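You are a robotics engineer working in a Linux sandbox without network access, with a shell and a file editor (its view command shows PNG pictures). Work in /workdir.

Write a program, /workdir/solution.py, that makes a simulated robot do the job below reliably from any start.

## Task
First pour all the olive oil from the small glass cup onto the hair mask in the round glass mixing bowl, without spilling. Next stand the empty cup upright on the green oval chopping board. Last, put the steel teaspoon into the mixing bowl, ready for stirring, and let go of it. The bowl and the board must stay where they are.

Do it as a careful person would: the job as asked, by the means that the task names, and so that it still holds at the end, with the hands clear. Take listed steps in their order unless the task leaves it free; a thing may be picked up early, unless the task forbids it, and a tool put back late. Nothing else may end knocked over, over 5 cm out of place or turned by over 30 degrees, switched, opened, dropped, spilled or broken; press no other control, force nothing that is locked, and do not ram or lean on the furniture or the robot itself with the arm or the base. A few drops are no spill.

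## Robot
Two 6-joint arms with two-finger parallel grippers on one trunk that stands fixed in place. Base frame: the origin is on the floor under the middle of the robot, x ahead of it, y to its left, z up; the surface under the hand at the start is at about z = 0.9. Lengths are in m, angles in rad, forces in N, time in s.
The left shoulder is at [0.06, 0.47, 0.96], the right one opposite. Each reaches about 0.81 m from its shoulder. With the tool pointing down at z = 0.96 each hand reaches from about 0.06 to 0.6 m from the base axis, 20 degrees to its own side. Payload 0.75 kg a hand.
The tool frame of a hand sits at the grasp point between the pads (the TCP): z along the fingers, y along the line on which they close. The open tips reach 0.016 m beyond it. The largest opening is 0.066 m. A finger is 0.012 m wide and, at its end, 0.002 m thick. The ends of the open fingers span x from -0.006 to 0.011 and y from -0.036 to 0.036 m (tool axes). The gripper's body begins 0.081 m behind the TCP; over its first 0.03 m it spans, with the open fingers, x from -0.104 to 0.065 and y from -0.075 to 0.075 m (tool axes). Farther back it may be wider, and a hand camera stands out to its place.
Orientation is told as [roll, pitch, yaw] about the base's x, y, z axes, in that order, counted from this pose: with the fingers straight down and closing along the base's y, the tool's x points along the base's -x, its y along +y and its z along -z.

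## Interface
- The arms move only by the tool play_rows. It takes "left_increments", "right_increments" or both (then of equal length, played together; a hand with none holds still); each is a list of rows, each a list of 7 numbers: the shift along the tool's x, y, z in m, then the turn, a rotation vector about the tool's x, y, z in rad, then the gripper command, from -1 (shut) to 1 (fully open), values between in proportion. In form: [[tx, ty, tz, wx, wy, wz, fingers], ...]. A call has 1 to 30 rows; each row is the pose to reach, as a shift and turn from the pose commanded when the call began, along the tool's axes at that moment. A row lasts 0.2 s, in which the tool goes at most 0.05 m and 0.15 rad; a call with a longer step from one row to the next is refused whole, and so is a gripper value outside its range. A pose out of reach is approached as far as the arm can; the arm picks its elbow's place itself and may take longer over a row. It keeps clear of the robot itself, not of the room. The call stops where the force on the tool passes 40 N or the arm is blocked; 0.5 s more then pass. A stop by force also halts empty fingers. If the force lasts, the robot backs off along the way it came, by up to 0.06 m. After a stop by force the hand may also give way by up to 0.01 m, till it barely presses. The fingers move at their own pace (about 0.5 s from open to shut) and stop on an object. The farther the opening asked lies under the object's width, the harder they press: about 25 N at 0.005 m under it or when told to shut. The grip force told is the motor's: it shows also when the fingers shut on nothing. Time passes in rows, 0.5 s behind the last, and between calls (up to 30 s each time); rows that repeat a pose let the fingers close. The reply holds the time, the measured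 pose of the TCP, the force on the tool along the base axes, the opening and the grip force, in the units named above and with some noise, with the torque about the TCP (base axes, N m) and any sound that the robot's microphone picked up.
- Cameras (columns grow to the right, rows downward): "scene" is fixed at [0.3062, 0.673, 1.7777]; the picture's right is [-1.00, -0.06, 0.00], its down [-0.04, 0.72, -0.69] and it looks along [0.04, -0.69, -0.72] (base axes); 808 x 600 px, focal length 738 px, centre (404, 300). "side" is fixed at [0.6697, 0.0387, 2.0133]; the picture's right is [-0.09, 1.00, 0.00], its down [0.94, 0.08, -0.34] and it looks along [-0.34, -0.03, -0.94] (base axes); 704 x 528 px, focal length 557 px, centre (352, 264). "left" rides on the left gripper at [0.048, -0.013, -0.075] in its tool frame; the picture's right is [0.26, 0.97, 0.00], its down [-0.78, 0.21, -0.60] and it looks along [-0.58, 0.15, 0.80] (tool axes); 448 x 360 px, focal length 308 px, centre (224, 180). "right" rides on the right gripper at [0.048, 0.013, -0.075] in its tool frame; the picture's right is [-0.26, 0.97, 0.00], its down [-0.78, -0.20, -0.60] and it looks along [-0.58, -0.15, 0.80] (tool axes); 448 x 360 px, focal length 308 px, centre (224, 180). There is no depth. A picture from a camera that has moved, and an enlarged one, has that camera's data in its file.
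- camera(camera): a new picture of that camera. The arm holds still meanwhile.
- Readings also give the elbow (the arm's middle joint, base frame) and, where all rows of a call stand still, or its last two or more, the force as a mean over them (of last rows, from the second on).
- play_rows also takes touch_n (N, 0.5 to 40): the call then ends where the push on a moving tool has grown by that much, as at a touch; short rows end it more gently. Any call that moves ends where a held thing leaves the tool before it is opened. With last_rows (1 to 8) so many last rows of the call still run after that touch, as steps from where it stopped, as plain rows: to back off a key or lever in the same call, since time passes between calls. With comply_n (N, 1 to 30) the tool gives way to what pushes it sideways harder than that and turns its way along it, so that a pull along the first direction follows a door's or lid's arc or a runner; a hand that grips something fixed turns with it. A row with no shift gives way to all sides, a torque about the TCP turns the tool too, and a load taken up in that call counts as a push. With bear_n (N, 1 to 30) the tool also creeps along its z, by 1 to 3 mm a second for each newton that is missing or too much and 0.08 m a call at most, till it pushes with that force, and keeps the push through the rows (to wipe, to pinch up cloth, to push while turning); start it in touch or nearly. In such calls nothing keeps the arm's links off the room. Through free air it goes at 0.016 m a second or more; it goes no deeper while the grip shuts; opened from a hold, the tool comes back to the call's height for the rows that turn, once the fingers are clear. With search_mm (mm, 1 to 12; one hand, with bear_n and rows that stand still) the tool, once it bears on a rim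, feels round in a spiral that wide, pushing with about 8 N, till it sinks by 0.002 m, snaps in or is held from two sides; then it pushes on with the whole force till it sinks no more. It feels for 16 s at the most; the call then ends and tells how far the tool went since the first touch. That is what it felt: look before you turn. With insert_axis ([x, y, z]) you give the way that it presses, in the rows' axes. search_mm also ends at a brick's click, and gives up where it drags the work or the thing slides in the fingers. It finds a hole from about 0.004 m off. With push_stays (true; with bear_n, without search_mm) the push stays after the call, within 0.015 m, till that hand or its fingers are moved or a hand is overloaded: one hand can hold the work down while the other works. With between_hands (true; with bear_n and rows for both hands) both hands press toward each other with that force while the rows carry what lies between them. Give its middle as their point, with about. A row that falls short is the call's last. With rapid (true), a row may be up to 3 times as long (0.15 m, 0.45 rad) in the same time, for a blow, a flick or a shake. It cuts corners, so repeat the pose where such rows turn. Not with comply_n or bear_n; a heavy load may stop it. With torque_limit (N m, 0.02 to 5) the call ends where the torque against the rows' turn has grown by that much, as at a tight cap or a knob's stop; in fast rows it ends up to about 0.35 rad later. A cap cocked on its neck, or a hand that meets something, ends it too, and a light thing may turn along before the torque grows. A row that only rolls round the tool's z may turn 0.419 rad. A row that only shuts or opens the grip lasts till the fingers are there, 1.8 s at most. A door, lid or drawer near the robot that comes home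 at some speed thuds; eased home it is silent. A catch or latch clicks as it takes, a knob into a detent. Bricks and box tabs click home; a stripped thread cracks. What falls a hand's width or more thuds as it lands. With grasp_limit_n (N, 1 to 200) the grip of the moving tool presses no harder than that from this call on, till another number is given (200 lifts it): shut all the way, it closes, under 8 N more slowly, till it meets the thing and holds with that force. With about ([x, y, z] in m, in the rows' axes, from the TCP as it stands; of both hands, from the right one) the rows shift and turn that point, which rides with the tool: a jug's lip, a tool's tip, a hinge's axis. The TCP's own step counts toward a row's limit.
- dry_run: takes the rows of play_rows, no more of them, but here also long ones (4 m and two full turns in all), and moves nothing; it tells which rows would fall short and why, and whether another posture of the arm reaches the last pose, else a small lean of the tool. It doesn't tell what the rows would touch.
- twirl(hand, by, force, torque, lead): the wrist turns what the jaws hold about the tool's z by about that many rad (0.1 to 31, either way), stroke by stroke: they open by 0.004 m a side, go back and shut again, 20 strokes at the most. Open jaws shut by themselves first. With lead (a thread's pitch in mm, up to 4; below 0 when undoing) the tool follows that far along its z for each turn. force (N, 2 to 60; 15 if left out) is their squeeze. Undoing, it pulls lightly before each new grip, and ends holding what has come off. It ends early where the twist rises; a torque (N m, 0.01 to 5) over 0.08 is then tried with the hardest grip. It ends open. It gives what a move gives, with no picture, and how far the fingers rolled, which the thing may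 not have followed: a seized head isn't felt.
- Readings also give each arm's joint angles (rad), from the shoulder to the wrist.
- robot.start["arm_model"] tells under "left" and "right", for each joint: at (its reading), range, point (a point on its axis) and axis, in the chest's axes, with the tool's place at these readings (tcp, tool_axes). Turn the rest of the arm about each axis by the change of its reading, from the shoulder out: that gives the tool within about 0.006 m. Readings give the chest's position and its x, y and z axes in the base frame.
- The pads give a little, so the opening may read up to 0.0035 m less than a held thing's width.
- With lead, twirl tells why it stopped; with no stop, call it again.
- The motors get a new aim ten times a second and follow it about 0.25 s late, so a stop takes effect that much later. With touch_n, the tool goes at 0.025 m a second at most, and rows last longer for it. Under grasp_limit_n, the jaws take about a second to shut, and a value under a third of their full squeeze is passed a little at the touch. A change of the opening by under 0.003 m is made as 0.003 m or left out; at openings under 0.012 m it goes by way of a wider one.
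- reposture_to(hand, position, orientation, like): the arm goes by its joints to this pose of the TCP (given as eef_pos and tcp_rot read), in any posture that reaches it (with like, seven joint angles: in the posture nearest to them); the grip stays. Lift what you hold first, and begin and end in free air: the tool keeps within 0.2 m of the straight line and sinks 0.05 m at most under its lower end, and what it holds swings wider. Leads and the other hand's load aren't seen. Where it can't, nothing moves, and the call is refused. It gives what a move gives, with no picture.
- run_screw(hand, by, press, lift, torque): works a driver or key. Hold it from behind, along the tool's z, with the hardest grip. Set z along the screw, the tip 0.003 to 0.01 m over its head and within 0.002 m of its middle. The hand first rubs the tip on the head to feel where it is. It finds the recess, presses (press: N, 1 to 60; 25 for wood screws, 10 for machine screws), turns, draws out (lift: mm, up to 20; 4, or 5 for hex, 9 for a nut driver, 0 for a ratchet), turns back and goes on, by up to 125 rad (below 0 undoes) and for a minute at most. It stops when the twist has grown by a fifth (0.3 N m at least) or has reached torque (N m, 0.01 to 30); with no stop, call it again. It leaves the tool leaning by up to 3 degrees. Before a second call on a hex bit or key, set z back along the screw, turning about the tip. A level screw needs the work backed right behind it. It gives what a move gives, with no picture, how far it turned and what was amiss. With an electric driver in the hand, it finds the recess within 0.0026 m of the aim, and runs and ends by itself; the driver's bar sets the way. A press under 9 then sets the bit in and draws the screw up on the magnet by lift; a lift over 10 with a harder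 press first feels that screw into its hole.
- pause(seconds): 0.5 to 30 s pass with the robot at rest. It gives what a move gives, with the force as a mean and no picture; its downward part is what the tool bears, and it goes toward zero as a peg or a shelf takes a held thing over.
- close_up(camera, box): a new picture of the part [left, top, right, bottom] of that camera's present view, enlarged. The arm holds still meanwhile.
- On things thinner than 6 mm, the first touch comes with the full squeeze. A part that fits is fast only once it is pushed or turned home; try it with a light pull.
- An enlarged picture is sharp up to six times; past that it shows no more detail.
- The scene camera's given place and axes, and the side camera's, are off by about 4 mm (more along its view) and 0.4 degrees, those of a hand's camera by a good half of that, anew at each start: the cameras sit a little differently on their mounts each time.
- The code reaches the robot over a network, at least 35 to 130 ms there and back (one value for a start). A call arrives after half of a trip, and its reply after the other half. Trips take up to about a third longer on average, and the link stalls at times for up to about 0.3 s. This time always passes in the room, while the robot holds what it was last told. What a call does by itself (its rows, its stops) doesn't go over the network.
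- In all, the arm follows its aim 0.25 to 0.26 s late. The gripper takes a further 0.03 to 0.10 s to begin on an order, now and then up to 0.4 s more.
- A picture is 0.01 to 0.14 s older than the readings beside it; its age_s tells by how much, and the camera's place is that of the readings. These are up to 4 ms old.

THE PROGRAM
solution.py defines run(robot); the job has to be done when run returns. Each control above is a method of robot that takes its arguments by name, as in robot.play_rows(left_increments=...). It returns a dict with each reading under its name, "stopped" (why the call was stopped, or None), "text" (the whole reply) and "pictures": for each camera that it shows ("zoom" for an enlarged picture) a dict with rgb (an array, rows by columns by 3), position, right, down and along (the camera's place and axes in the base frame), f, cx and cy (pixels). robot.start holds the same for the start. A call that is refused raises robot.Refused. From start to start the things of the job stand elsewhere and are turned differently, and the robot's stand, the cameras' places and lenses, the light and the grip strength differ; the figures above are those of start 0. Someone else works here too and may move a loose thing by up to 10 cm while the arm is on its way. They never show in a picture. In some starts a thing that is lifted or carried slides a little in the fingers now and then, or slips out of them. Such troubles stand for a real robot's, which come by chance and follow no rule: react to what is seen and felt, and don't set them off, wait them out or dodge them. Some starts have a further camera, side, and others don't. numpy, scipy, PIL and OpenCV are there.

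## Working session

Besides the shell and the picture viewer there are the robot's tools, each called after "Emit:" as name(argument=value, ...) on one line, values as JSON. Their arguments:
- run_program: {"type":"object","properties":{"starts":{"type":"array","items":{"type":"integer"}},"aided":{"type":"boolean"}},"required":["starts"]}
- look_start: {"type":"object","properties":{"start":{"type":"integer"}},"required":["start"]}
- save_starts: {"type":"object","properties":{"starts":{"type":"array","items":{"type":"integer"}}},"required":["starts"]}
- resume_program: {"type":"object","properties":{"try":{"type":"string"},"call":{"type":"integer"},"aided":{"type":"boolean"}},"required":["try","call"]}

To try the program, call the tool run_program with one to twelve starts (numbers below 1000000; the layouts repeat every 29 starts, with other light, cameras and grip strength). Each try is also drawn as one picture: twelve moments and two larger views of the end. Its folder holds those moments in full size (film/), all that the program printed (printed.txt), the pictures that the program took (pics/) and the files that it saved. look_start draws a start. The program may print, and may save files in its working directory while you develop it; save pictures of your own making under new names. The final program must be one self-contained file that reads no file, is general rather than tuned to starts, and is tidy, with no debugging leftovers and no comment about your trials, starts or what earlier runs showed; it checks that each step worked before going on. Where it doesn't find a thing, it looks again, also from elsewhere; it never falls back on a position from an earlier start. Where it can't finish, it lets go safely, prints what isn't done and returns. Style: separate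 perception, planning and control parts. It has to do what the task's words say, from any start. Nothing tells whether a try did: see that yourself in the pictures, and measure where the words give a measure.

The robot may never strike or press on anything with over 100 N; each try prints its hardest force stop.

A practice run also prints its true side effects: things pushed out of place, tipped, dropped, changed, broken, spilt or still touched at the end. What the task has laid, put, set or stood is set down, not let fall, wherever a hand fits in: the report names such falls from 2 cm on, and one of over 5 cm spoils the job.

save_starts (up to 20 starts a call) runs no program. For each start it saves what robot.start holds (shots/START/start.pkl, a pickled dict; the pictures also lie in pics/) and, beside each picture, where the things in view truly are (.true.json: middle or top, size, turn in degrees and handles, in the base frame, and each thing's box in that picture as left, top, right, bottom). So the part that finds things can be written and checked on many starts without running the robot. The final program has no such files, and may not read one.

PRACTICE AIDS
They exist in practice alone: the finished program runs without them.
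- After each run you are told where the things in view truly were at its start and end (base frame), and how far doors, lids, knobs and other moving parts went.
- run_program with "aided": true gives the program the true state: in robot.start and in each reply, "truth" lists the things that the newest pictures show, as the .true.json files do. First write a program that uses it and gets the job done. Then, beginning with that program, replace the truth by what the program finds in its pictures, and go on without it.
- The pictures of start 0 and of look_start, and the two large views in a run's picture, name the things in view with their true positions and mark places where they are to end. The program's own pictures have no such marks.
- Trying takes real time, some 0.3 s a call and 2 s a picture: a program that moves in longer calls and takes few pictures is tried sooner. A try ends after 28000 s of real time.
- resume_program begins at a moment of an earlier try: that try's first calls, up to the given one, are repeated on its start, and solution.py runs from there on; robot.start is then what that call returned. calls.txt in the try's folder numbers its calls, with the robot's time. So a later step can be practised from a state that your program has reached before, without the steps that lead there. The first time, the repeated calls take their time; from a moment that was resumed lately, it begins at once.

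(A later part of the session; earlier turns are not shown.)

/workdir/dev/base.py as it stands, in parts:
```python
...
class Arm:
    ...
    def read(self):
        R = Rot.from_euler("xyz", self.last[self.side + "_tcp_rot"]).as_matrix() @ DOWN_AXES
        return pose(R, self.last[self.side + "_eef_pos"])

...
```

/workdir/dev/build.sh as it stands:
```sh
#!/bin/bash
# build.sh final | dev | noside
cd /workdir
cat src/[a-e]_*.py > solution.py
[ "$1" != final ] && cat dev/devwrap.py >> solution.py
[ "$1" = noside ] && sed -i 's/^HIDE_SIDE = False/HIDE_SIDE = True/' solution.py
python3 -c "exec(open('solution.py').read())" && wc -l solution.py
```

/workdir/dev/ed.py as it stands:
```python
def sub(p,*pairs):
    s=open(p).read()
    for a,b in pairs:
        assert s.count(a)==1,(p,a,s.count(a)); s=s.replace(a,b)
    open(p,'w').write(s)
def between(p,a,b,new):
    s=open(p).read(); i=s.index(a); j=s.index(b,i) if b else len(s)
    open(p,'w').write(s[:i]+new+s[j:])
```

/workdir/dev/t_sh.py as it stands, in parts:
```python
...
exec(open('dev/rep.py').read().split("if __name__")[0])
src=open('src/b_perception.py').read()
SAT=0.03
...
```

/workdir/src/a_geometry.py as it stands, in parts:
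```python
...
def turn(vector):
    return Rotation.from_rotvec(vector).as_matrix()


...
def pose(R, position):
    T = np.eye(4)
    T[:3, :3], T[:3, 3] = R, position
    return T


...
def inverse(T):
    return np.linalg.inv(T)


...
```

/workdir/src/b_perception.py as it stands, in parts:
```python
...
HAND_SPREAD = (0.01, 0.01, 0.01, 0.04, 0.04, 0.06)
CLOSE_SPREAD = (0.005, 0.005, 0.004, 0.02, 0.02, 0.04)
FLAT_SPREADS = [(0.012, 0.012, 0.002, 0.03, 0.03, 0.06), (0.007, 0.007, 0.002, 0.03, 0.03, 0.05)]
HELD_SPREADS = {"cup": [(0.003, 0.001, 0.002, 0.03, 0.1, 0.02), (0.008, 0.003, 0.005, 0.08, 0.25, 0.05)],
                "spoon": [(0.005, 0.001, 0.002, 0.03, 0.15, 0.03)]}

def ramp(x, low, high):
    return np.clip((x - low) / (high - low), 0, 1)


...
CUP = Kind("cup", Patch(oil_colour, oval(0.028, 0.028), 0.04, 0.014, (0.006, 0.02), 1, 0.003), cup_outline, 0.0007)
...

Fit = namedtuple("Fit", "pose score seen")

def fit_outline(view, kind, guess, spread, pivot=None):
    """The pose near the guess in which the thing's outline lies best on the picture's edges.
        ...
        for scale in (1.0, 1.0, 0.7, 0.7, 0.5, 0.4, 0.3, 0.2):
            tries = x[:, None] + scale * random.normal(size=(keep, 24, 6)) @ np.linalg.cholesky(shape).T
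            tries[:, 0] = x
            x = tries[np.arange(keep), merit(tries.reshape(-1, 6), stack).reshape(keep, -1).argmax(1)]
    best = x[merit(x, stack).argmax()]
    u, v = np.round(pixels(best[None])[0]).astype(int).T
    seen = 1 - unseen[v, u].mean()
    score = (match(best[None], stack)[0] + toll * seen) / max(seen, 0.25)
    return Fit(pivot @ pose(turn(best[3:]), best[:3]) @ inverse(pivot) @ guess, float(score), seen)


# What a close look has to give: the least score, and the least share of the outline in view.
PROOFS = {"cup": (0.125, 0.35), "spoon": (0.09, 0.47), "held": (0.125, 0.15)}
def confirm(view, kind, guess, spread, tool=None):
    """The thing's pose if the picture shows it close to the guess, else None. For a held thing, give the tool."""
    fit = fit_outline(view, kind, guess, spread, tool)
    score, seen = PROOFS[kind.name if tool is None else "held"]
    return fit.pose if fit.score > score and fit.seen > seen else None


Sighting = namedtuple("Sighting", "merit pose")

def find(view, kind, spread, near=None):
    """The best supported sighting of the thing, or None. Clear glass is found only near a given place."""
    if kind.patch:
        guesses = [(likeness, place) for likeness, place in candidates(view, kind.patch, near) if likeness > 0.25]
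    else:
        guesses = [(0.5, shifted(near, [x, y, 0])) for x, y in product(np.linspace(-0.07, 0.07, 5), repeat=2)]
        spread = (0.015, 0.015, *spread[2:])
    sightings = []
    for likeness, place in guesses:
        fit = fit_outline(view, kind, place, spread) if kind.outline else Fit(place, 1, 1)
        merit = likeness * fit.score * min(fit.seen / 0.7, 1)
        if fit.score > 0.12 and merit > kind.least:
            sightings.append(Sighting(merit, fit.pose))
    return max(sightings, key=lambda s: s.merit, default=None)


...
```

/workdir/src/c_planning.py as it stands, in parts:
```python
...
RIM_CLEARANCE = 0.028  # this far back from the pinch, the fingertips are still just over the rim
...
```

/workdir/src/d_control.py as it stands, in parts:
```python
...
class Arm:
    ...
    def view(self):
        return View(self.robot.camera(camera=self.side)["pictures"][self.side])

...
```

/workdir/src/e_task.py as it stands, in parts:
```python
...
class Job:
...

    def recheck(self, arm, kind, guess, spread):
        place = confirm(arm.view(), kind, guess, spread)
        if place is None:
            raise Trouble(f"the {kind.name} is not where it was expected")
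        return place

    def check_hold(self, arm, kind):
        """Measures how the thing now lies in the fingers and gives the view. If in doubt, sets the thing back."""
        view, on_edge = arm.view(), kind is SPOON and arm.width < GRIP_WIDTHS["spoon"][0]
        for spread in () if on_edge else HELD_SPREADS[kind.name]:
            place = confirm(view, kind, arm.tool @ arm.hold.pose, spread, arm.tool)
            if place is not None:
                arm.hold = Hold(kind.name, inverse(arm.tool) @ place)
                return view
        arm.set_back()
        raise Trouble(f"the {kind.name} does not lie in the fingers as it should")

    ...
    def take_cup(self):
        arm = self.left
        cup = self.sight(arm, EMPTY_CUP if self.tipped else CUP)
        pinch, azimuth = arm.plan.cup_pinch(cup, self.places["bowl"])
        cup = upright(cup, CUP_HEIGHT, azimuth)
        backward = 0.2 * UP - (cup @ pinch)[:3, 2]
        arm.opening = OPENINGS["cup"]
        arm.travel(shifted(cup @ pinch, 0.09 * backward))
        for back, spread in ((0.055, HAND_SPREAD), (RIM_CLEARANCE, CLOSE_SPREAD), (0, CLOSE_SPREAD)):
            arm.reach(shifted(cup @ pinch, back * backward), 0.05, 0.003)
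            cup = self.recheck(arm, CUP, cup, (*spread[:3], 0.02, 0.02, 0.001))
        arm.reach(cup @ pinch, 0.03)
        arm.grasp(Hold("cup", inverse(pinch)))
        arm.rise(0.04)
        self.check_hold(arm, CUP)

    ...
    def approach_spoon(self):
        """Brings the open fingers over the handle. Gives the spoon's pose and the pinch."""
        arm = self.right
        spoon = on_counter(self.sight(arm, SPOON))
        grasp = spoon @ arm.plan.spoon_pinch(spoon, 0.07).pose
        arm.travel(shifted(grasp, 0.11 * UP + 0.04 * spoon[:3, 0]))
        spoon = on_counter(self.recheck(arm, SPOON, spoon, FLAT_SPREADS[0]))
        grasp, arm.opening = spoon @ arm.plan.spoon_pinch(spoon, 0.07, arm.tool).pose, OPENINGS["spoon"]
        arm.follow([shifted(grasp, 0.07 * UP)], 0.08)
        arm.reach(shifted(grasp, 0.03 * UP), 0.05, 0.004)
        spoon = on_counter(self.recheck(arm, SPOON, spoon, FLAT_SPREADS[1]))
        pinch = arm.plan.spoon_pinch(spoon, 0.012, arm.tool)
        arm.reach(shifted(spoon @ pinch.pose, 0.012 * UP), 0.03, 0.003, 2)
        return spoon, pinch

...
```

View /workdir/dev/t.png

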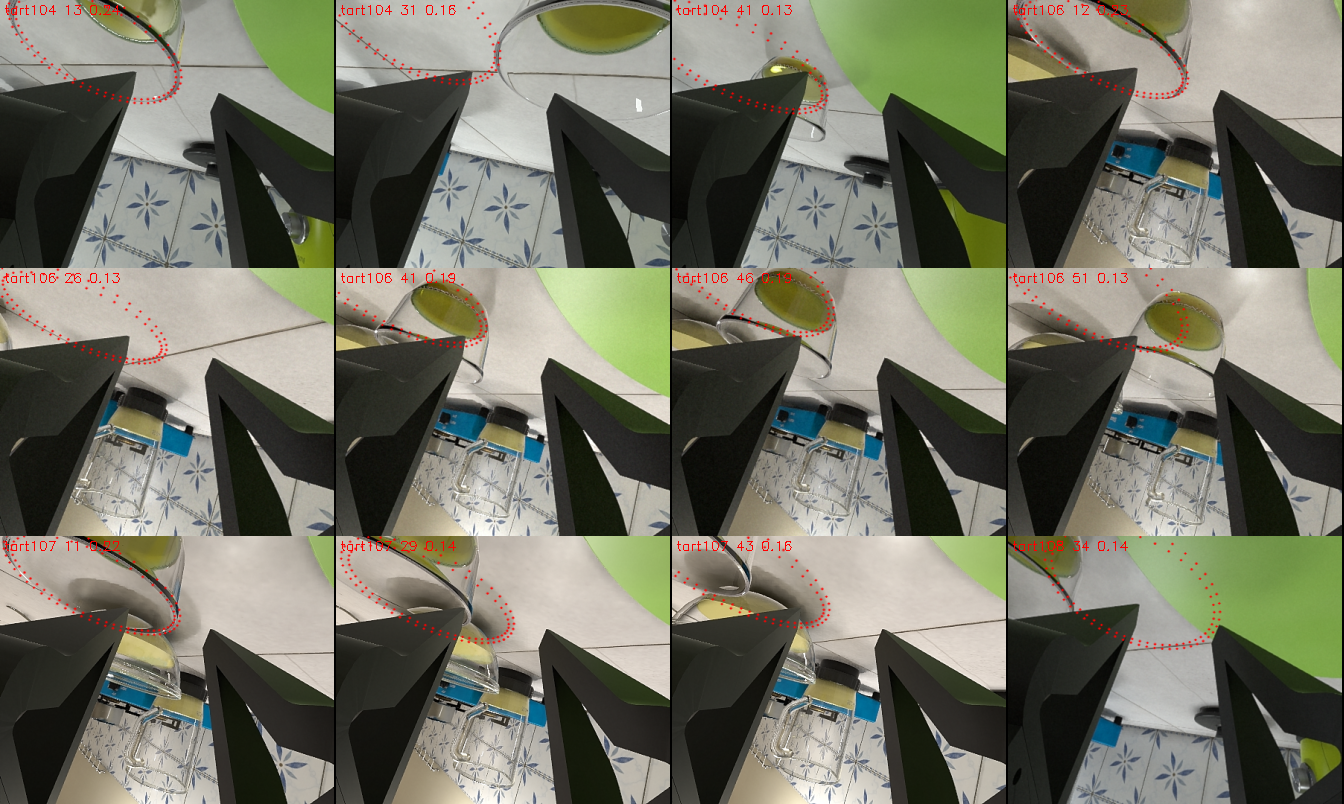

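```bash
cd /workdir; python3 - <<'E'
exec(open('dev/ed.py').read())
between('src/b_perception.py','CLOSE_SPREAD = (','def ramp(','''
# A close look counts if this share of the outline is in view, and the fit has this score
# after a toll for each metre that it strays from the guess.
Check = namedtuple("Check", "spread seen score toll", defaults=(0.125, 0))
CUP_AHEAD = Check((0.01, 0.01, 0.01, 0.02, 0.02, 0.001), 0.35)
CUP_BELOW = Check((0.005, 0.005, 0.004, 0.02, 0.02, 0.001), 0.4, 0.13, 5)
CUP_ASTRIDE = Check(CUP_BELOW.spread, 0.35)
SPOON_AHEAD = Check((0.012, 0.012, 0.002, 0.03, 0.03, 0.06), 0.55, 0.09)
SPOON_BELOW = Check((0.007, 0.007, 0.002, 0.03, 0.03, 0.05), 0.47, 0.09)
HELD = {"cup": [Check((0.003, 0.001, 0.002, 0.03, 0.1, 0.02), 0.15),
                Check((0.008, 0.003, 0.005, 0.08, 0.25, 0.05), 0.15)],
        "spoon": [Check((0.005, 0.001, 0.002, 0.03, 0.15, 0.03), 0.15)]}


''')
between('src/b_perception.py','# What a close look has to give','Sighting = namedtuple','''def confirm(view, kind, guess, check, pivot=None):
    """The thing's pose if the picture shows it close to the guess, else None."""
    fit = fit_outline(view, kind, guess, check.spread, pivot)
    return fit.pose if fit.seen > check.seen and fit.score - check.toll * fit.stray > check.score else None


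''')
sub('src/b_perception.py',
('"Fit", "pose score seen")','"Fit", "pose score seen stray")'),
("@ inverse(pivot) @ guess, float(score), seen)","@ inverse(pivot) @ guess\n    return Fit(place, float(score), seen, np.linalg.norm(best[:3]))"),
("    return Fit(pivot @ pose(turn(best[3:])","    place = pivot @ pose(turn(best[3:])"),
("Fit(place, 1, 1)","Fit(place, 1, 1, 0)"))
sub('src/e_task.py',
("""    def recheck(self, arm, kind, guess, spread):
        place = confirm(arm.view(), kind, guess, spread)
""","""    def recheck(self, arm, kind, guess, check):
        place = confirm(arm.view(), kind, guess, check)
"""),
("""        for spread in () if on_edge else HELD_SPREADS[kind.name]:
            place = confirm(view, kind, arm.tool @ arm.hold.pose, spread, arm.tool)
""","""        for check in () if on_edge else HELD[kind.name]:
            place = confirm(view, kind, arm.tool @ arm.hold.pose, check, arm.tool)
"""),
("for back, spread in ((0.055, HAND_SPREAD), (RIM_CLEARANCE, CLOSE_SPREAD), (0, CLOSE_SPREAD)):","for back, check in ((0.055, CUP_AHEAD), (RIM_CLEARANCE, CUP_BELOW), (0, CUP_ASTRIDE)):"),
("self.recheck(arm, CUP, cup, (*spread[:3], 0.02, 0.02, 0.001))","self.recheck(arm, CUP, cup, check)"),
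("FLAT_SPREADS[0]","SPOON_AHEAD"),("FLAT_SPREADS[1]","SPOON_BELOW"))
E
sed -n 1,22p src/b_perception.py; dev/build.sh noside
```

```text
# ======================================================================================
# Perception: colours propose where a thing is, its outline confirms and measures it.
# ======================================================================================

WORK_LOW, WORK_HIGH = (0.15, -0.7), (0.85, 0.65)
# How far off a first guess may be, in x, y, z and about x, y, z.
FIXED_SPREAD = (0.005, 0.005, 0.002, 0.005, 0.005, 0.05)
HAND_SPREAD = (0.01, 0.01, 0.01, 0.04, 0.04, 0.06)

# A close look counts if this share of the outline is in view, and the fit has this score
# after a toll for each metre that it strays from the guess.
Check = namedtuple("Check", "spread seen score toll", defaults=(0.125, 0))
CUP_AHEAD = Check((0.01, 0.01, 0.01, 0.02, 0.02, 0.001), 0.35)
CUP_BELOW = Check((0.005, 0.005, 0.004, 0.02, 0.02, 0.001), 0.4, 0.13, 5)
CUP_ASTRIDE = Check(CUP_BELOW.spread, 0.35)
SPOON_AHEAD = Check((0.012, 0.012, 0.002, 0.03, 0.03, 0.06), 0.55, 0.09)
SPOON_BELOW = Check((0.007, 0.007, 0.002, 0.03, 0.03, 0.05), 0.47, 0.09)
HELD = {"cup": [Check((0.003, 0.001, 0.002, 0.03, 0.1, 0.02), 0.15),
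                Check((0.008, 0.003, 0.005, 0.08, 0.25, 0.05), 0.15)],
        "spoon": [Check((0.005, 0.001, 0.002, 0.03, 0.15, 0.03), 0.15)]}


1203 solution.py
```

Emit:
run_program(starts=[101,102,103,106], aided=true)

```text
start 101: the program ran to its end; ended at 169 s after 104 calls; force stops 0; side effects: none; picture: runs/024_start101/film.png
truly, at the start (base frame, m): small glass cup middle [0.462, 0.155, 0.925], turned -94.0 degrees; glass mixing bowl middle [0.442, -0.025, 0.936], turned 170.0 degrees; green chopping board top [0.535, 0.34, 0.905], turned 0.0 degrees; teaspoon middle [0.425, -0.162, 0.907], turned 12.0 degrees; oval chopping board middle [0.52, 0.338, 0.902], turned 0.0 degrees; probe thermometer middle [0.575, -0.54, 0.907], turned -90.0 degrees; piece of avocado middle [0.621, 0.616, 0.917], turned -150.0 degrees; outer ring knob middle [0.641, -0.642, 0.958], turned to 0.0 degrees (shut 0.0, open 150.0); piece of avocado middle [0.615, 0.663, 0.915], turned -70.0 degrees; inner ring knob middle [0.671, -0.344, 0.958], turned to 0.0 degrees (shut 0.0, open 150.0)
truly, at the end (base frame, m): small glass cup middle [0.53, 0.339, 0.93], turned -86.0 degrees; glass mixing bowl middle [0.442, -0.025, 0.936], turned 170.0 degrees; green chopping board top [0.535, 0.34, 0.905], turned 0.0 degrees; teaspoon middle [0.466, 0.01, 0.948], turned -129.0 degrees; oval chopping board middle [0.52, 0.338, 0.902], turned 0.0 degrees; probe thermometer middle [0.575, -0.54, 0.907], turned -90.0 degrees; piece of avocado middle [0.621, 0.616, 0.917], turned -150.0 degrees; outer ring knob middle [0.641, -0.642, 0.958], turned to 0.0 degrees (shut 0.0, open 150.0); inner ring knob middle [0.671, -0.344, 0.958], turned to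 0.0 degrees (shut 0.0, open 150.0); piece of avocado middle [0.615, 0.663, 0.915], turned -70.0 degrees
truly, parts that move: outer ring knob turns from 0 (shut) to 150 (open) degrees: 0 at the start, 0 to 0 on the way, 0 at the end; inner ring knob turns from 0 (shut) to 150 (open) degrees: 0 at the start, 0 to 0 on the way, 0 at the end; blender speed dial turns from 0 (shut) to 100 (open) degrees: 0 at the start, 0 to 0 on the way, 0 at the end
Done: the oil is poured, the cup stands on the board, the teaspoon is in the bowl.

start 102: the program ran to its end; ended at 175 s after 115 calls; force stops 0; side effects: none; picture: runs/024_start102/film.png
truly, at the start (base frame, m): small glass cup middle [0.528, 0.06, 0.925], turned 153.0 degrees; glass mixing bowl middle [0.47, -0.1, 0.936], turned -90.0 degrees; green chopping board top [0.485, 0.24, 0.905], turned 0.0 degrees; teaspoon middle [0.379, -0.392, 0.907], turned 151.0 degrees; probe thermometer middle [0.525, -0.64, 0.907], turned -90.0 degrees; piece of avocado middle [0.571, 0.516, 0.917], turned -150.0 degrees; piece of avocado middle [0.565, 0.563, 0.915], turned -70.0 degrees; inner ring knob middle [0.621, -0.444, 0.958], turned to 0.0 degrees (shut 0.0, open 150.0); oval chopping board middle [0.47, 0.238, 0.902], turned 0.0 degrees; piece of avocado middle [0.605, 0.545, 0.917], turned -15.0 degrees; side plate middle [0.6, 0.54, 0.91], turned -90.0 degrees; piece of avocado middle [0.622, 0.505, 0.917], turned 60.0 degrees; piece of avocado middle [0.614, 0.583, 0.919], turned 140.0 degrees; piece of avocado middle [0.646, 0.535, 0.917], turned -80.0 degrees; slice of banana middle [0.554, 0.734, 0.915], turned 63.0 degrees; outer ring knob middle [0.591, -0.742, 0.958],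 turned to 0.0 degrees (shut 0.0, open 150.0)
truly, at the end (base frame, m): small glass cup middle [0.458, 0.237, 0.93], turned 138.0 degrees; glass mixing bowl middle [0.47, -0.1, 0.936], turned -90.0 degrees; green chopping board top [0.485, 0.24, 0.905], turned 0.0 degrees; teaspoon middle [0.509, -0.081, 0.948], turned -140.0 degrees; probe thermometer middle [0.525, -0.64, 0.907], turned -90.0 degrees; piece of avocado middle [0.571, 0.516, 0.917], turned -150.0 degrees; piece of avocado middle [0.565, 0.563, 0.915], turned -70.0 degrees; inner ring knob middle [0.621, -0.444, 0.958], turned to 0.0 degrees (shut 0.0, open 150.0); oval chopping board middle [0.47, 0.238, 0.902], turned 0.0 degrees; piece of avocado middle [0.605, 0.545, 0.917], turned -15.0 degrees; side plate middle [0.6, 0.54, 0.91], turned -90.0 degrees; piece of avocado middle [0.622, 0.505, 0.917], turned 60.0 degrees; piece of avocado middle [0.614, 0.583, 0.919], turned 140.0 degrees; piece of avocado middle [0.646, 0.535, 0.917], turned -80.0 degrees; outer ring knob middle [0.591, -0.742, 0.958], turned to 0.0 degrees (shut 0.0, open 150.0)
truly, parts that move: inner ring knob turns from 0 (shut) to 150 (open) degrees: 0 at the start, 0 to 0 on the way, 0 at the end; outer ring knob turns from 0 (shut) to 150 (open) degrees: 0 at the start, 0 to 0 on the way, 0 at the end; blender speed dial turns from 0 (shut) to 100 (open) degrees: 0 at the start, 0 to 0 on the way, 0 at the end
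Done: the oil is poured, the cup stands on the board, the teaspoon is in the bowl.

start 103: the program ran to its end; ended at 181 s after 132 calls; force stops 0; side effects: none; picture: runs/024_start103/film.png
truly, at the start (base frame, m): small glass cup middle [0.386, 0.151, 0.925], turned -168.0 degrees; glass mixing bowl middle [0.47, 0.0, 0.936], turned -90.0 degrees; green chopping board top [0.485, 0.34, 0.905], turned 0.0 degrees; teaspoon middle [0.455, -0.18, 0.907], turned -142.0 degrees; oval chopping board middle [0.47, 0.338, 0.902], turned 0.0 degrees; probe thermometer middle [0.525, -0.54, 0.907], turned -90.0 degrees; piece of avocado middle [0.571, 0.616, 0.917], turned -150.0 degrees; outer ring knob middle [0.591, -0.642, 0.958], turned to 0.0 degrees (shut 0.0, open 150.0); inner ring knob middle [0.621, -0.344, 0.958], turned to 0.0 degrees (shut 0.0, open 150.0); piece of avocado middle [0.565, 0.663, 0.915], turned -70.0 degrees; piece of avocado middle [0.622, 0.605, 0.917], turned 60.0 degrees; side plate middle [0.6, 0.64, 0.91], turned -90.0 degrees; piece of avocado middle [0.605, 0.645, 0.917], turned -15.0 degrees
truly, at the end (base frame, m): small glass cup middle [0.469, 0.349, 0.93], turned -135.0 degrees; glass mixing bowl middle [0.47, 0.0, 0.936], turned -90.0 degrees; green chopping board top [0.485, 0.34, 0.905], turned 0.0 degrees; teaspoon middle [0.489, 0.033, 0.947], turned -114.0 degrees; probe thermometer middle [0.525, -0.54, 0.907], turned -90.0 degrees; oval chopping board middle [0.47, 0.338, 0.902], turned 0.0 degrees; outer ring knob middle [0.591, -0.642, 0.958], turned to 0.0 degrees (shut 0.0, open 150.0); piece of avocado middle [0.571, 0.616, 0.917], turned -150.0 degrees; inner ring knob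 middle [0.621, -0.344, 0.958], turned to 0.0 degrees (shut 0.0, open 150.0); piece of avocado middle [0.565, 0.663, 0.915], turned -70.0 degrees; piece of avocado middle [0.622, 0.605, 0.917], turned 60.0 degrees; side plate middle [0.6, 0.64, 0.91], turned -90.0 degrees; piece of avocado middle [0.605, 0.645, 0.917], turned -15.0 degrees
truly, parts that move: outer ring knob turns from 0 (shut) to 150 (open) degrees: 0 at the start, 0 to 0 on the way, 0 at the end; inner ring knob turns from 0 (shut) to 150 (open) degrees: 0 at the start, 0 to 0 on the way, 0 at the end; blender speed dial turns from 0 (shut) to 100 (open) degrees: 0 at the start, 0 to 0 on the way, 0 at the end; blender drive coupling turns from 0 (shut) to 360 (open) degrees: -0 at the start, -0 to -0 on the way, -0 at the end
Done: the oil is poured, the cup stands on the board, the teaspoon is in the bowl.

start 106: the program ran to its end; ended at 240 s after 161 calls; force stops 0; side effects: teaspoon was dropped, not set down; teaspoon was let fall 5 cm into its place; picture: runs/024_start106/film.png
truly, at the start (base frame, m): small glass cup middle [0.39, 0.144, 0.925], turned -144.0 degrees; glass mixing bowl middle [0.37, -0.067, 0.936], turned 127.0 degrees; green chopping board top [0.485, 0.34, 0.905], turned 0.0 degrees; teaspoon middle [0.409, -0.296, 0.907], turned -74.0 degrees; oval chopping board middle [0.47, 0.338, 0.902], turned 0.0 degrees; probe thermometer middle [0.525, -0.54, 0.907], turned -90.0 degrees; outer ring knob middle [0.591, -0.642, 0.958], turned to 0.0 degrees (shut 0.0, open 150.0); piece of avocado middle [0.571, 0.616, 0.917], turned -150.0 degrees; inner ring knob middle [0.621, -0.344, 0.958], turned to 0.0 degrees (shut 0.0, open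 150.0); piece of avocado middle [0.565, 0.663, 0.915], turned -70.0 degrees; piece of avocado middle [0.622, 0.605, 0.917], turned 60.0 degrees; side plate middle [0.6, 0.64, 0.91], turned -90.0 degrees; piece of avocado middle [0.605, 0.645, 0.917], turned -15.0 degrees
truly, at the end (base frame, m): small glass cup middle [0.46, 0.341, 0.93], turned -125.0 degrees; glass mixing bowl middle [0.37, -0.067, 0.936], turned 127.0 degrees; green chopping board top [0.485, 0.34, 0.905], turned 0.0 degrees; teaspoon middle [0.494, -0.118, 0.907], turned 176.0 degrees; probe thermometer middle [0.525, -0.54, 0.907], turned -90.0 degrees; oval chopping board middle [0.47, 0.338, 0.902], turned 0.0 degrees; outer ring knob middle [0.591, -0.642, 0.958], turned to 0.0 degrees (shut 0.0, open 150.0); piece of avocado middle [0.571, 0.616, 0.917], turned -150.0 degrees; inner ring knob middle [0.621, -0.344, 0.958], turned to 0.0 degrees (shut 0.0, open 150.0); piece of avocado middle [0.622, 0.605, 0.917], turned 60.0 degrees; side plate middle [0.6, 0.64, 0.91], turned -90.0 degrees
truly, parts that move: outer ring knob turns from 0 (shut) to 150 (open) degrees: 0 at the start, 0 to 0 on the way, 0 at the end; inner ring knob turns from 0 (shut) to 150 (open) degrees: 0 at the start, 0 to 0 on the way, 0 at the end; blender speed dial turns from 0 (shut) to 100 (open) degrees: 0 at the start, 0 to 0 on the way, 0 at the end
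trouble at 88 the spoon slipped out of the fingers
trouble at 99 no free way to reach the spoon
trouble at 109 no free way to reach the spoon
trouble at 119 no free way to reach the spoon
trouble at 129 no free way to reach the spoon
trouble at 139 no free way to reach the spoon
trouble at 149 no free way to reach the spoon
trouble at 159 no free way to reach the spoon
Not done (no free way to reach the spoon): put the teaspoon into the bowl
```

```bash
cd /workdir; ls; wc -l src/*.py; cat src/a_geometry.py src/c_planning.py
```

```text
dev
pics
runs
shots
solution.py
src
start0
  102 src/a_geometry.py
  331 src/b_perception.py
  284 src/c_planning.py
  131 src/d_control.py
  314 src/e_task.py
 1162 total
"""Pour the oil from the cup into the bowl, stand the cup on the board, put the teaspoon into the bowl.

The fixed cameras tell roughly where things are. The arms' readings are too inexact to act on that,
so each hand then finds its target with its own camera and looks again from close by.
The left hand takes the cup by its rim; the right hand takes the spoon by its handle.
"""
from collections import namedtuple
from itertools import product

import cv2
import numpy as np
from scipy.spatial.transform import Rotation

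# ======================================================================================
# Geometry. A pose is a 4 x 4 matrix; a thing's origin is the middle of its foot.
# ======================================================================================

UP = np.array([0.0, 0.0, 1.0])
DOWN_AXES = np.diag([-1.0, 1.0, -1.0])

TABLE_Z = 0.9
CUP_HEIGHT, CUP_RIM, CUP_FOOT, CUP_FLARE = 0.051, 0.0381, 0.026, 0.11
BOWL_HEIGHT, BOWL_RIM, BOWL_FLOOR = 0.071, 0.0818, 0.005
MASK_LEVEL, MASK_RADIUS = 0.035, 0.0655
BOARD_HEIGHT, BOARD_AXES = 0.005, (0.1715, 0.124)
# The spoon's edge as it lies on the counter, from the handle's end to the tip.
SPOON_X = [-0.070, -0.067, -0.058, -0.040, -0.020, 0.0, 0.018, 0.024, 0.028, 0.035, 0.045, 0.055, 0.064, 0.070]
SPOON_Y = [0.0015, 0.004, 0.0045, 0.004, 0.0033, 0.0026, 0.0021, 0.003, 0.009, 0.0132, 0.0145, 0.013, 0.009, 0.002]
SPOON_Z = [0.0025, 0.002, 0.0012, 0.003, 0.0068, 0.0105, 0.013, 0.012, 0.011, 0.0105, 0.0105, 0.0105, 0.0105, 0.0105]


def unit(v):
    return np.asarray(v, float) / np.linalg.norm(v)


def heading(angle):
    return np.array([np.cos(angle), np.sin(angle), 0.0])


def bearing(v):
    return np.arctan2(v[1], v[0])


def turn(vector):
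    return Rotation.from_rotvec(vector).as_matrix()


def turn_vector(R):
    return Rotation.from_matrix(R).as_rotvec()


def pose(R, position):
    T = np.eye(4)
    T[:3, :3], T[:3, 3] = R, position
    return T


def pinned(R, point, place):
    """The pose with the axes R that puts its own point at the place."""
    return pose(R, place - R @ point)


def shifted(T, shift):
    return pose(T[:3, :3], T[:3, 3] + shift)


def inverse(T):
    return np.linalg.inv(T)


def apply(T, points):
    return np.asarray(points) @ T[:3, :3].T + T[:3, 3]


def blend(A, B, s):
    R = turn(s * turn_vector(B[:3, :3] @ A[:3, :3].T)) @ A[:3, :3]
    return pose(R, A[:3, 3] + s * (B[:3, 3] - A[:3, 3]))


def distance(A, B):
    return np.linalg.norm(A[:3, 3] - B[:3, 3])


def angle(A, B):
    return np.linalg.norm(turn_vector(A[:3, :3].T @ B[:3, :3]))


def upright(T, height=0.0, yaw=None):
    """The pose set level about its point at this height."""
    yaw = bearing(T[:3, 0]) if yaw is None else yaw
    return pinned(turn(yaw * UP), height * UP, apply(T, height * UP))


def on_counter(T):
    return pose(upright(T)[:3, :3], [*T[:2, 3], TABLE_Z])


def circle(radius, z, n):
    a = np.arange(n) * 2 * np.pi / n
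    return np.column_stack([radius * np.cos(a), radius * np.sin(a), np.full(n, z)])


# ======================================================================================
# Planning: poses and paths that the arm reaches and that keep clear of things.
# A hold is the pose of the held thing in the tool frame.
# ======================================================================================

class Trouble(Exception):
    """A step did not go as planned."""


class Missing(Trouble):
    """Trying the step again would not help."""


class Kinematics:
    """Closed form model of an arm. Its joints: waist, upper arm and forearm elevation, roll, bend, twist."""

    def __init__(self, model, chest):
        points = np.array(model["point"]) + chest
        self.shoulder = points[1]
        self.upper = np.linalg.norm(points[3] - points[1])
        self.fore = np.linalg.norm(points[5] - points[3])
        self.hand = np.linalg.norm(np.array(model["tcp"]) + chest - points[5])

    def wrist(self, poses):
        return poses[..., :3, 3] - self.hand * poses[..., :3, 2] - self.shoulder

    def slack(self, poses):
        return self.upper + self.fore - np.linalg.norm(self.wrist(poses), axis=-1)

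    def joints(self, poses):
        x, y, z = np.moveaxis(self.wrist(poses), -1, 0)
        out, span = np.hypot(x, y), np.sqrt(x * x + y * y + z * z)
        cosine = (self.upper ** 2 + span ** 2 - self.fore ** 2) / (2 * self.upper * span)
        upper = np.arctan2(z, out) + np.arccos(np.clip(cosine, -1, 1))
        fore = np.arctan2(z - self.upper * np.sin(upper), out - self.upper * np.cos(upper))
        waist = np.arctan2(y, x)
        forearm = Rotation.from_euler("ZY", np.column_stack([waist.ravel(), -fore.ravel()])).as_matrix()
        R = np.swapaxes(forearm.reshape(*waist.shape, 3, 3), -1, -2) @ poses[..., :3, :3]
        roll, twist = np.arctan2(R[..., 1, 2], -R[..., 2, 2]), np.arctan2(R[..., 0, 1], -R[..., 0, 0])
        return np.stack([waist, upper, fore, roll, np.arccos(np.clip(R[..., 0, 2], -1, 1)), twist], -1)

    def tool(self, joints):
        waist, upper, fore, roll, bend, twist = joints
        forearm = Rotation.from_euler("ZY", [waist, -fore]).as_matrix()
        R = forearm @ Rotation.from_euler("XYZ", [roll, bend + np.pi / 2, twist]).as_matrix()
        elbow = self.shoulder + self.upper * (np.cos(upper) * heading(waist) + np.sin(upper) * UP)
        return pose(R, elbow + self.fore * forearm[:, 0] + self.hand * R[:, 2])

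    def room(self, paths):
        """How far each pose of the paths is from the arm's limits: 1 and more is easy, under 0 is beyond them."""
        q, slack = self.joints(paths), self.slack(paths)
        jump = np.abs(np.diff(q, axis=-2, prepend=q[..., :1, :])).max(-1)
        return np.min([(slack - 0.004) / 0.035, (q[..., 1] - 0.17) / 0.1, (3.03 - np.abs(q[..., 3])) / 0.3,
                       (q[..., 4] - 0.15) / 0.35, (2.18 - q[..., 4]) / 0.15, (3.04 - np.abs(q[..., 5])) / 0.04,
                       (2.0 - jump) / 0.5], axis=0)


def block(xs, ys, zs):
    return np.array(list(product(xs, ys, zs)), float)


HAND = np.vstack([block([0], [-0.02, 0.02], [0.016]),
                  block([-0.012, 0.012], [-0.034, 0.034], [-0.02]),
                  block([-0.02, 0.02], [-0.046, 0.046], [-0.05]),
                  block([-0.04, 0, 0.035], np.linspace(-0.075, 0.075, 7), [-0.081, -0.13]),
                  block([-0.104, -0.07], [-0.025, 0.025], [-0.081, -0.13]),
                  block([0.035, 0.065], [-0.035, 0, 0.035], [-0.066, -0.09, -0.115]),
                  circle(0.04, -0.17, 8), circle(0.04, -0.23, 8)])
BODIES = {"cup": np.vstack([circle(CUP_FOOT, 0, 12), circle(CUP_RIM, CUP_HEIGHT, 12)]),
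          "spoon": np.column_stack([SPOON_X, np.zeros(len(SPOON_X)), SPOON_Z])}
# Things to keep clear of, as upright tubes: inner radius, outer radius, height.
TUBES = {"bowl": [(0.072, 0.085, BOWL_HEIGHT), (-1, 0.085, MASK_LEVEL)],
         "cup": [(-1, 0.04, CUP_HEIGHT + BOARD_HEIGHT)],
         "jug": [(-1, 0.11, 0.225)]}

# The height of a thing's point to look at, and the camera's distance from it.
LOOKS = {"bowl": (0.06, 0.28), "cup": (0.04, 0.22), "spoon": (0, 0.26), "board": (0, 0.34)}

Hold = namedtuple("Hold", "name pose")
# The tool's pose in the spoon's frame, the x at which it grips, and whether the fingers stand square to the handle.
Pinch = namedtuple("Pinch", "pose x square")

RIM_PINCH_DEPTH, RIM_PINCH_RADIUS = 0.004, 0.035
RIM_CLEARANCE = 0.028  # this far back from the pinch, the fingertips are still just over the rim
CUP_LIP = np.array([0, -CUP_RIM, CUP_HEIGHT])
POUR_TILTS = np.radians(np.arange(0, 116, 5))
POUR_GAP = 0.025
CARRY_GAP, CARRY_SLOPE = 0.03, 1.0
# Where on the handle and at what pitch to grip, best first.
SPOON_GRIPS = [(-0.012, -0.15), (-0.012, -0.3), (-0.012, 0), (-0.012, -0.45), (-0.025, -0.15), (-0.025, 0),
               (-0.025, 0.15), (-0.025, -0.3), (0, -0.3), (0, -0.45)]
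FINGERTIPS = np.array([0, 0, 0.016])
SPOON_TIP = np.array([0.062, 0, 0.004])
SPOON_SLOPES = np.radians([46, 49, 43])


def body(hold):
    """Points all over the hand and what it holds, in the tool frame."""
    return np.vstack([HAND, apply(hold.pose, BODIES[hold.name])]) if hold else HAND


def hand_axes(azimuth, pitch):
    """Fingers pointing down, then pitched towards the azimuth; they close across it."""
    return turn(azimuth * UP) @ turn([0, -pitch, 0]) @ DOWN_AXES


def rim_pinch(pitch):
    """The tool's pose, in the cup's frame, when it pinches the wall on the cup's +y side."""
    return pose(turn([-CUP_FLARE, 0, 0]) @ hand_axes(0, pitch), [0, RIM_PINCH_RADIUS, CUP_HEIGHT - RIM_PINCH_DEPTH])


class Planner:
    """Chooses the motions of one arm among the things whose places are known."""

    def __init__(self, kinematics, places):
        self.kin, self.places = kinematics, places

    def azimuth(self, place):
        return bearing(place[:3, 3] - self.kin.shoulder)

    def clearance(self, paths, points, ignore):
        world = points @ np.swapaxes(paths[..., :3, :3], -1, -2) + paths[..., None, :3, 3]
        gaps = [] if "counter" in ignore else [world[..., 2] - TABLE_Z]
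        for name, tubes in TUBES.items():
            if name in self.places and name not in ignore:
                r = np.linalg.norm(world[..., :2] - self.places[name][:2, 3], axis=-1)
                for inner, outer, height in tubes:
                    aside, above = np.maximum(r - outer, inner - r), world[..., 2] - TABLE_Z - height
                    outside = np.hypot(np.maximum(aside, 0), np.maximum(above, 0))
                    gaps.append(outside + np.minimum(np.maximum(aside, above), 0))
        return np.min(gaps, axis=0).min(-1) if gaps else np.ones(paths.shape[:-2])

    def cheapest(self, what, options, margin=0.04, hold=None, ignore=()):
        """Of options (cost, path, result), the result whose path is cheap, easy for the arm and clear of things."""
        if not options:
            raise Trouble(f"no way to {what}")
        costs, paths, results = zip(*options)
        paths, ignore = np.array(paths), (*ignore, hold and hold.name)
        room = np.array([self.kin.room(paths), self.clearance(paths, body(hold), ignore) / margin]).min(-1)
        costs = costs + 4 * (np.maximum(1 - room, 0) ** 2).sum(0) + np.where(room.min(0) < 0, np.inf, 0)
        if np.isinf(costs.min()):
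            raise Trouble(f"no free way to {what}")
        return results[costs.argmin()]

    def above(self, start, height):
        """The pose this much higher, drawn towards the shoulder where the arm would be too short for it."""
        poses = [shifted(start, height * UP - draw * heading(self.azimuth(start))) for draw in np.linspace(0, 0.08, 9)]
        return next((T for T in poses if self.kin.slack(T) > 0.02), poses[-1])

    def transit(self, start, goal, hold=None):
        """A path by the joints, arched upwards as far as needed."""
        a, b = self.kin.joints(np.array([start, goal]))
        options = []
        for arch in (0, 0.1, 0.2, 0.35, 0.5):
            lift = np.array([0, arch, arch, 0, 0, 0])
            path = [self.kin.tool(a + s * (b - a) + np.sin(np.pi * s) * lift) for s in np.linspace(0, 1, 25)[1:-1]]
            options.append((arch, path[2:-2], path + [goal]))
        return self.cheapest("move the hand", options, 0.05, hold)

    def look(self, place, name, hold):
        """A tool pose whose camera has the named thing at the place in view, clear of the fingers."""
        height, reach = LOOKS[name]
        options = []
        for yaw, pitch, far in product((0, -0.4, 0.4), (0.1, 0.3, 0.45, 0.6, 0.8), (1, 0.85)):
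            sight = np.array([0.048, 0, -0.075]) + far * reach * np.array([-0.39, 0, 0.92])
            T = pinned(hand_axes(self.azimuth(place) + yaw, pitch), sight, place[:3, 3] + height * UP)
            options.append((abs(yaw) + abs(pitch - 0.3) + 3 * (1 - far), [T], T))
        return self.cheapest("look from above", options, 0.06, hold)

    def cup_pinch(self, cup, bowl):
        """The pinch, in the cup's frame, and the direction to come from, such that the bowl stays in reach."""
        options = []
        for yaw, pitch in product(np.linspace(-0.9, 0.9, 13), np.radians([32, 38, 44])):
            azimuth, pinch = self.azimuth(cup) + yaw, rim_pinch(pitch)
            grasp = pose(turn(azimuth * UP), cup[:3, 3]) @ pinch
            pouring = pour_pose(bowl, Hold("cup", inverse(pinch)), self.azimuth(bowl) - 0.4, 0, 0.02, 0)
            path = [grasp, shifted(grasp, 0.06 * UP), shifted(grasp, -0.1 * grasp[:3, 2])]
            strain = max(0, 0.7 - self.kin.room(np.array([pouring]))[0])
            options.append((0.5 * abs(yaw) + pitch + 2 * strain, path, (pinch, azimuth)))
        return self.cheapest("reach the cup", options, 0.025, ignore=("cup", "counter"))

    def pour(self, bowl, hold):
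        """The tool's poses from the first to the last tilt of the cup over the bowl."""
        options = []
        for yaw, short, lean in product(np.linspace(-0.9, 0.45, 10), np.linspace(0, 0.03, 4), (0, 0.1, 0.2, 0.3)):
            path = [pour_pose(bowl, hold, self.azimuth(bowl) + yaw, tilt, short, lean) for tilt in POUR_TILTS]
            options.append((0.3 * abs(yaw + 0.3) + 1000 * (short + CUP_RIM * lean) ** 2 + 3 * lean, path, path))
        return self.cheapest("pour", options, 0.03, hold, ignore=("bowl",))

    def hug(self, path, hold):
        """The path at the least heights that keep the hand and its load clear; its ends stay as they are."""
        path = np.array(path)
        ends = path[[0, -1], 2, 3]
        heights = ends.min() + np.linspace(0, 0.15, 31)
        raised = np.repeat(path[:, None], len(heights), 1)
        raised[..., 2, 3] = heights
        needed = heights[(self.clearance(raised, body(hold), (hold.name, "jug")) > CARRY_GAP).argmax(1)]
        needed[[0, -1]] = ends
        apart = np.linalg.norm(path[:, None, :2, 3] - path[None, :, :2, 3], axis=-1)
        path[1:-1, 2, 3] = (needed - CARRY_SLOPE * apart).max(1)[1:-1]
        return path

    def carry(self, start, goal, hold):
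        """A path on which the held thing stays low, yet goes over everything in between."""
        options = []
        swing = bearing(goal[:3, 1]) - bearing(start[:3, 1])
        for yaw, draw in product(swing + 2 * np.pi * np.array([0, 1, -1]), (0, 0.04, 0.08)):
            lean = turn_vector(start[:3, :3].T @ turn(-yaw * UP) @ goal[:3, :3])
            path = []
            for s in np.linspace(0, 1, 31):
                T = pose(turn(s * yaw * UP) @ start[:3, :3] @ turn(s * s * lean), blend(start, goal, s)[:3, 3])
                path.append(shifted(T, -draw * 2 * np.sqrt(s * (1 - s)) * heading(self.azimuth(T))))
            path = self.hug(path, hold)
            options.append((0.3 * abs(yaw) + 4 * draw, path[2:-2], list(path[1:])))
        return self.cheapest(f"carry the {hold.name}", options, 0.02, hold, ignore=("counter",))

    def set_down(self, spot, hold):
        """The tool's pose with the held cup upright on the spot."""
        options = []
        for yaw in np.linspace(-1.2, 1.2, 17):
            T = pose(turn((self.azimuth(spot) + yaw) * UP), spot[:3, 3]) @ inverse(hold.pose)
            path = [shifted(T, -0.02 * UP), shifted(T, 0.09 * UP)]
            options.append((0.3 * abs(yaw + 0.4), path, T))
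        return self.cheapest("set the cup down", options, 0.03, hold, ignore=("counter",))

    def spoon_pinch(self, spoon, height, start=None):
        """How to pinch the handle from this height, with the camera on the head's side.

        From a given start, the wrist is not to unwind."""
        options = []
        yaws, rolls = np.linspace(-0.2, 0.2, 11), (0, 0.3, -0.3, 0.5, -0.5)
        for (rank, (x, pitch)), yaw, roll in product(enumerate(SPOON_GRIPS), yaws, rolls):
            T = pinned(turn([roll, 0, 0]) @ hand_axes(np.pi + yaw, pitch), FINGERTIPS, np.array([x, 0, 0]))
            cost = 0.1 * rank + 8 * abs(yaw) + (3 + abs(roll) if roll else 0)
            if start is None or np.ptp(self.kin.joints(np.array([start, spoon @ T]))[:, 5]) < 2:
                options.append((cost, [shifted(spoon @ T, height * UP), spoon @ T], Pinch(T, x, not roll)))
        return self.cheapest("reach the spoon", options, 0.015, ignore=("counter",))

    def draw_clear(self, start):
        """A pose to which the hand can slide a thing that lies too close to the bowl."""
        options = []
        for way in np.linspace(-2.2, 0.2, 9):
            path = [shifted(start, s * heading(way) + 0.003 * UP) for s in (0.02, 0.04, 0.06)]
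            near_edge = max(0.33 - path[-1][0, 3], 0)
            options.append((20 * (near_edge - distance(path[-1], self.places["bowl"])), path, path[-1]))
        return self.cheapest("draw the spoon clear of the bowl", options, 0.015, ignore=("counter",))

    def put_in(self, bowl, azimuth, hold):
        """The tool's pose for letting the spoon go, at a slope that leaves the hand clear of the rim."""
        poses = np.array([spoon_rest(bowl, azimuth, slope) @ inverse(hold.pose) for slope in SPOON_SLOPES])
        return poses[np.minimum(self.clearance(poses, HAND, ("counter",)), 0.015).argmax()]

    def spoon_azimuth(self, bowl, hold):
        """The direction in which the spoon's handle is to lean on the bowl's rim."""
        options = []
        for yaw in np.linspace(-1.2, 1.2, 17):
            azimuth = self.azimuth(bowl) + yaw
            path = [over_bowl(self.put_in(bowl, azimuth, hold), azimuth, height) for height in (0, 0.04, 0.1)]
            options.append((0.3 * abs(yaw), path, azimuth))
        return self.cheapest("put the spoon in", options, 0.03, hold, ignore=("counter", "bowl"))


def pour_pose(bowl, hold, azimuth, tilt, short, lean):
    """The tool's pose with the cup tilted sideways and its lip over the bowl's middle.

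    For a far bowl, the lip may stay short of the middle and the cup may lean back."""
    R = turn(azimuth * UP) @ turn([0, -lean, 0]) @ turn([tilt, 0, 0])
    lip = apply(bowl, BOWL_HEIGHT * UP) + turn(azimuth * UP) @ [-short, -0.008, 0]
    T = pinned(R, CUP_LIP, lip) @ inverse(hold.pose)
    gap = apply(T, body(hold))[:, 2].min() - lip[2]
    return shifted(T, (np.interp(tilt, [0.4, 0.8], [CARRY_GAP + 0.005, POUR_GAP]) - gap) * UP)


def over_bowl(rest, azimuth, height):
    """A pose on the spoon's way down into the bowl, which leads away from the rim."""
    return shifted(rest, height * (UP - 0.3 * heading(azimuth)))


def spoon_rest(bowl, azimuth, slope):
    """The spoon's pose with its tip on the bowl's floor and its handle rising towards the azimuth."""
    R = turn((azimuth + np.pi) * UP) @ turn([0, slope, 0])
    return bowl @ pinned(R, SPOON_TIP, (BOWL_FLOOR + 0.005) * UP)
```

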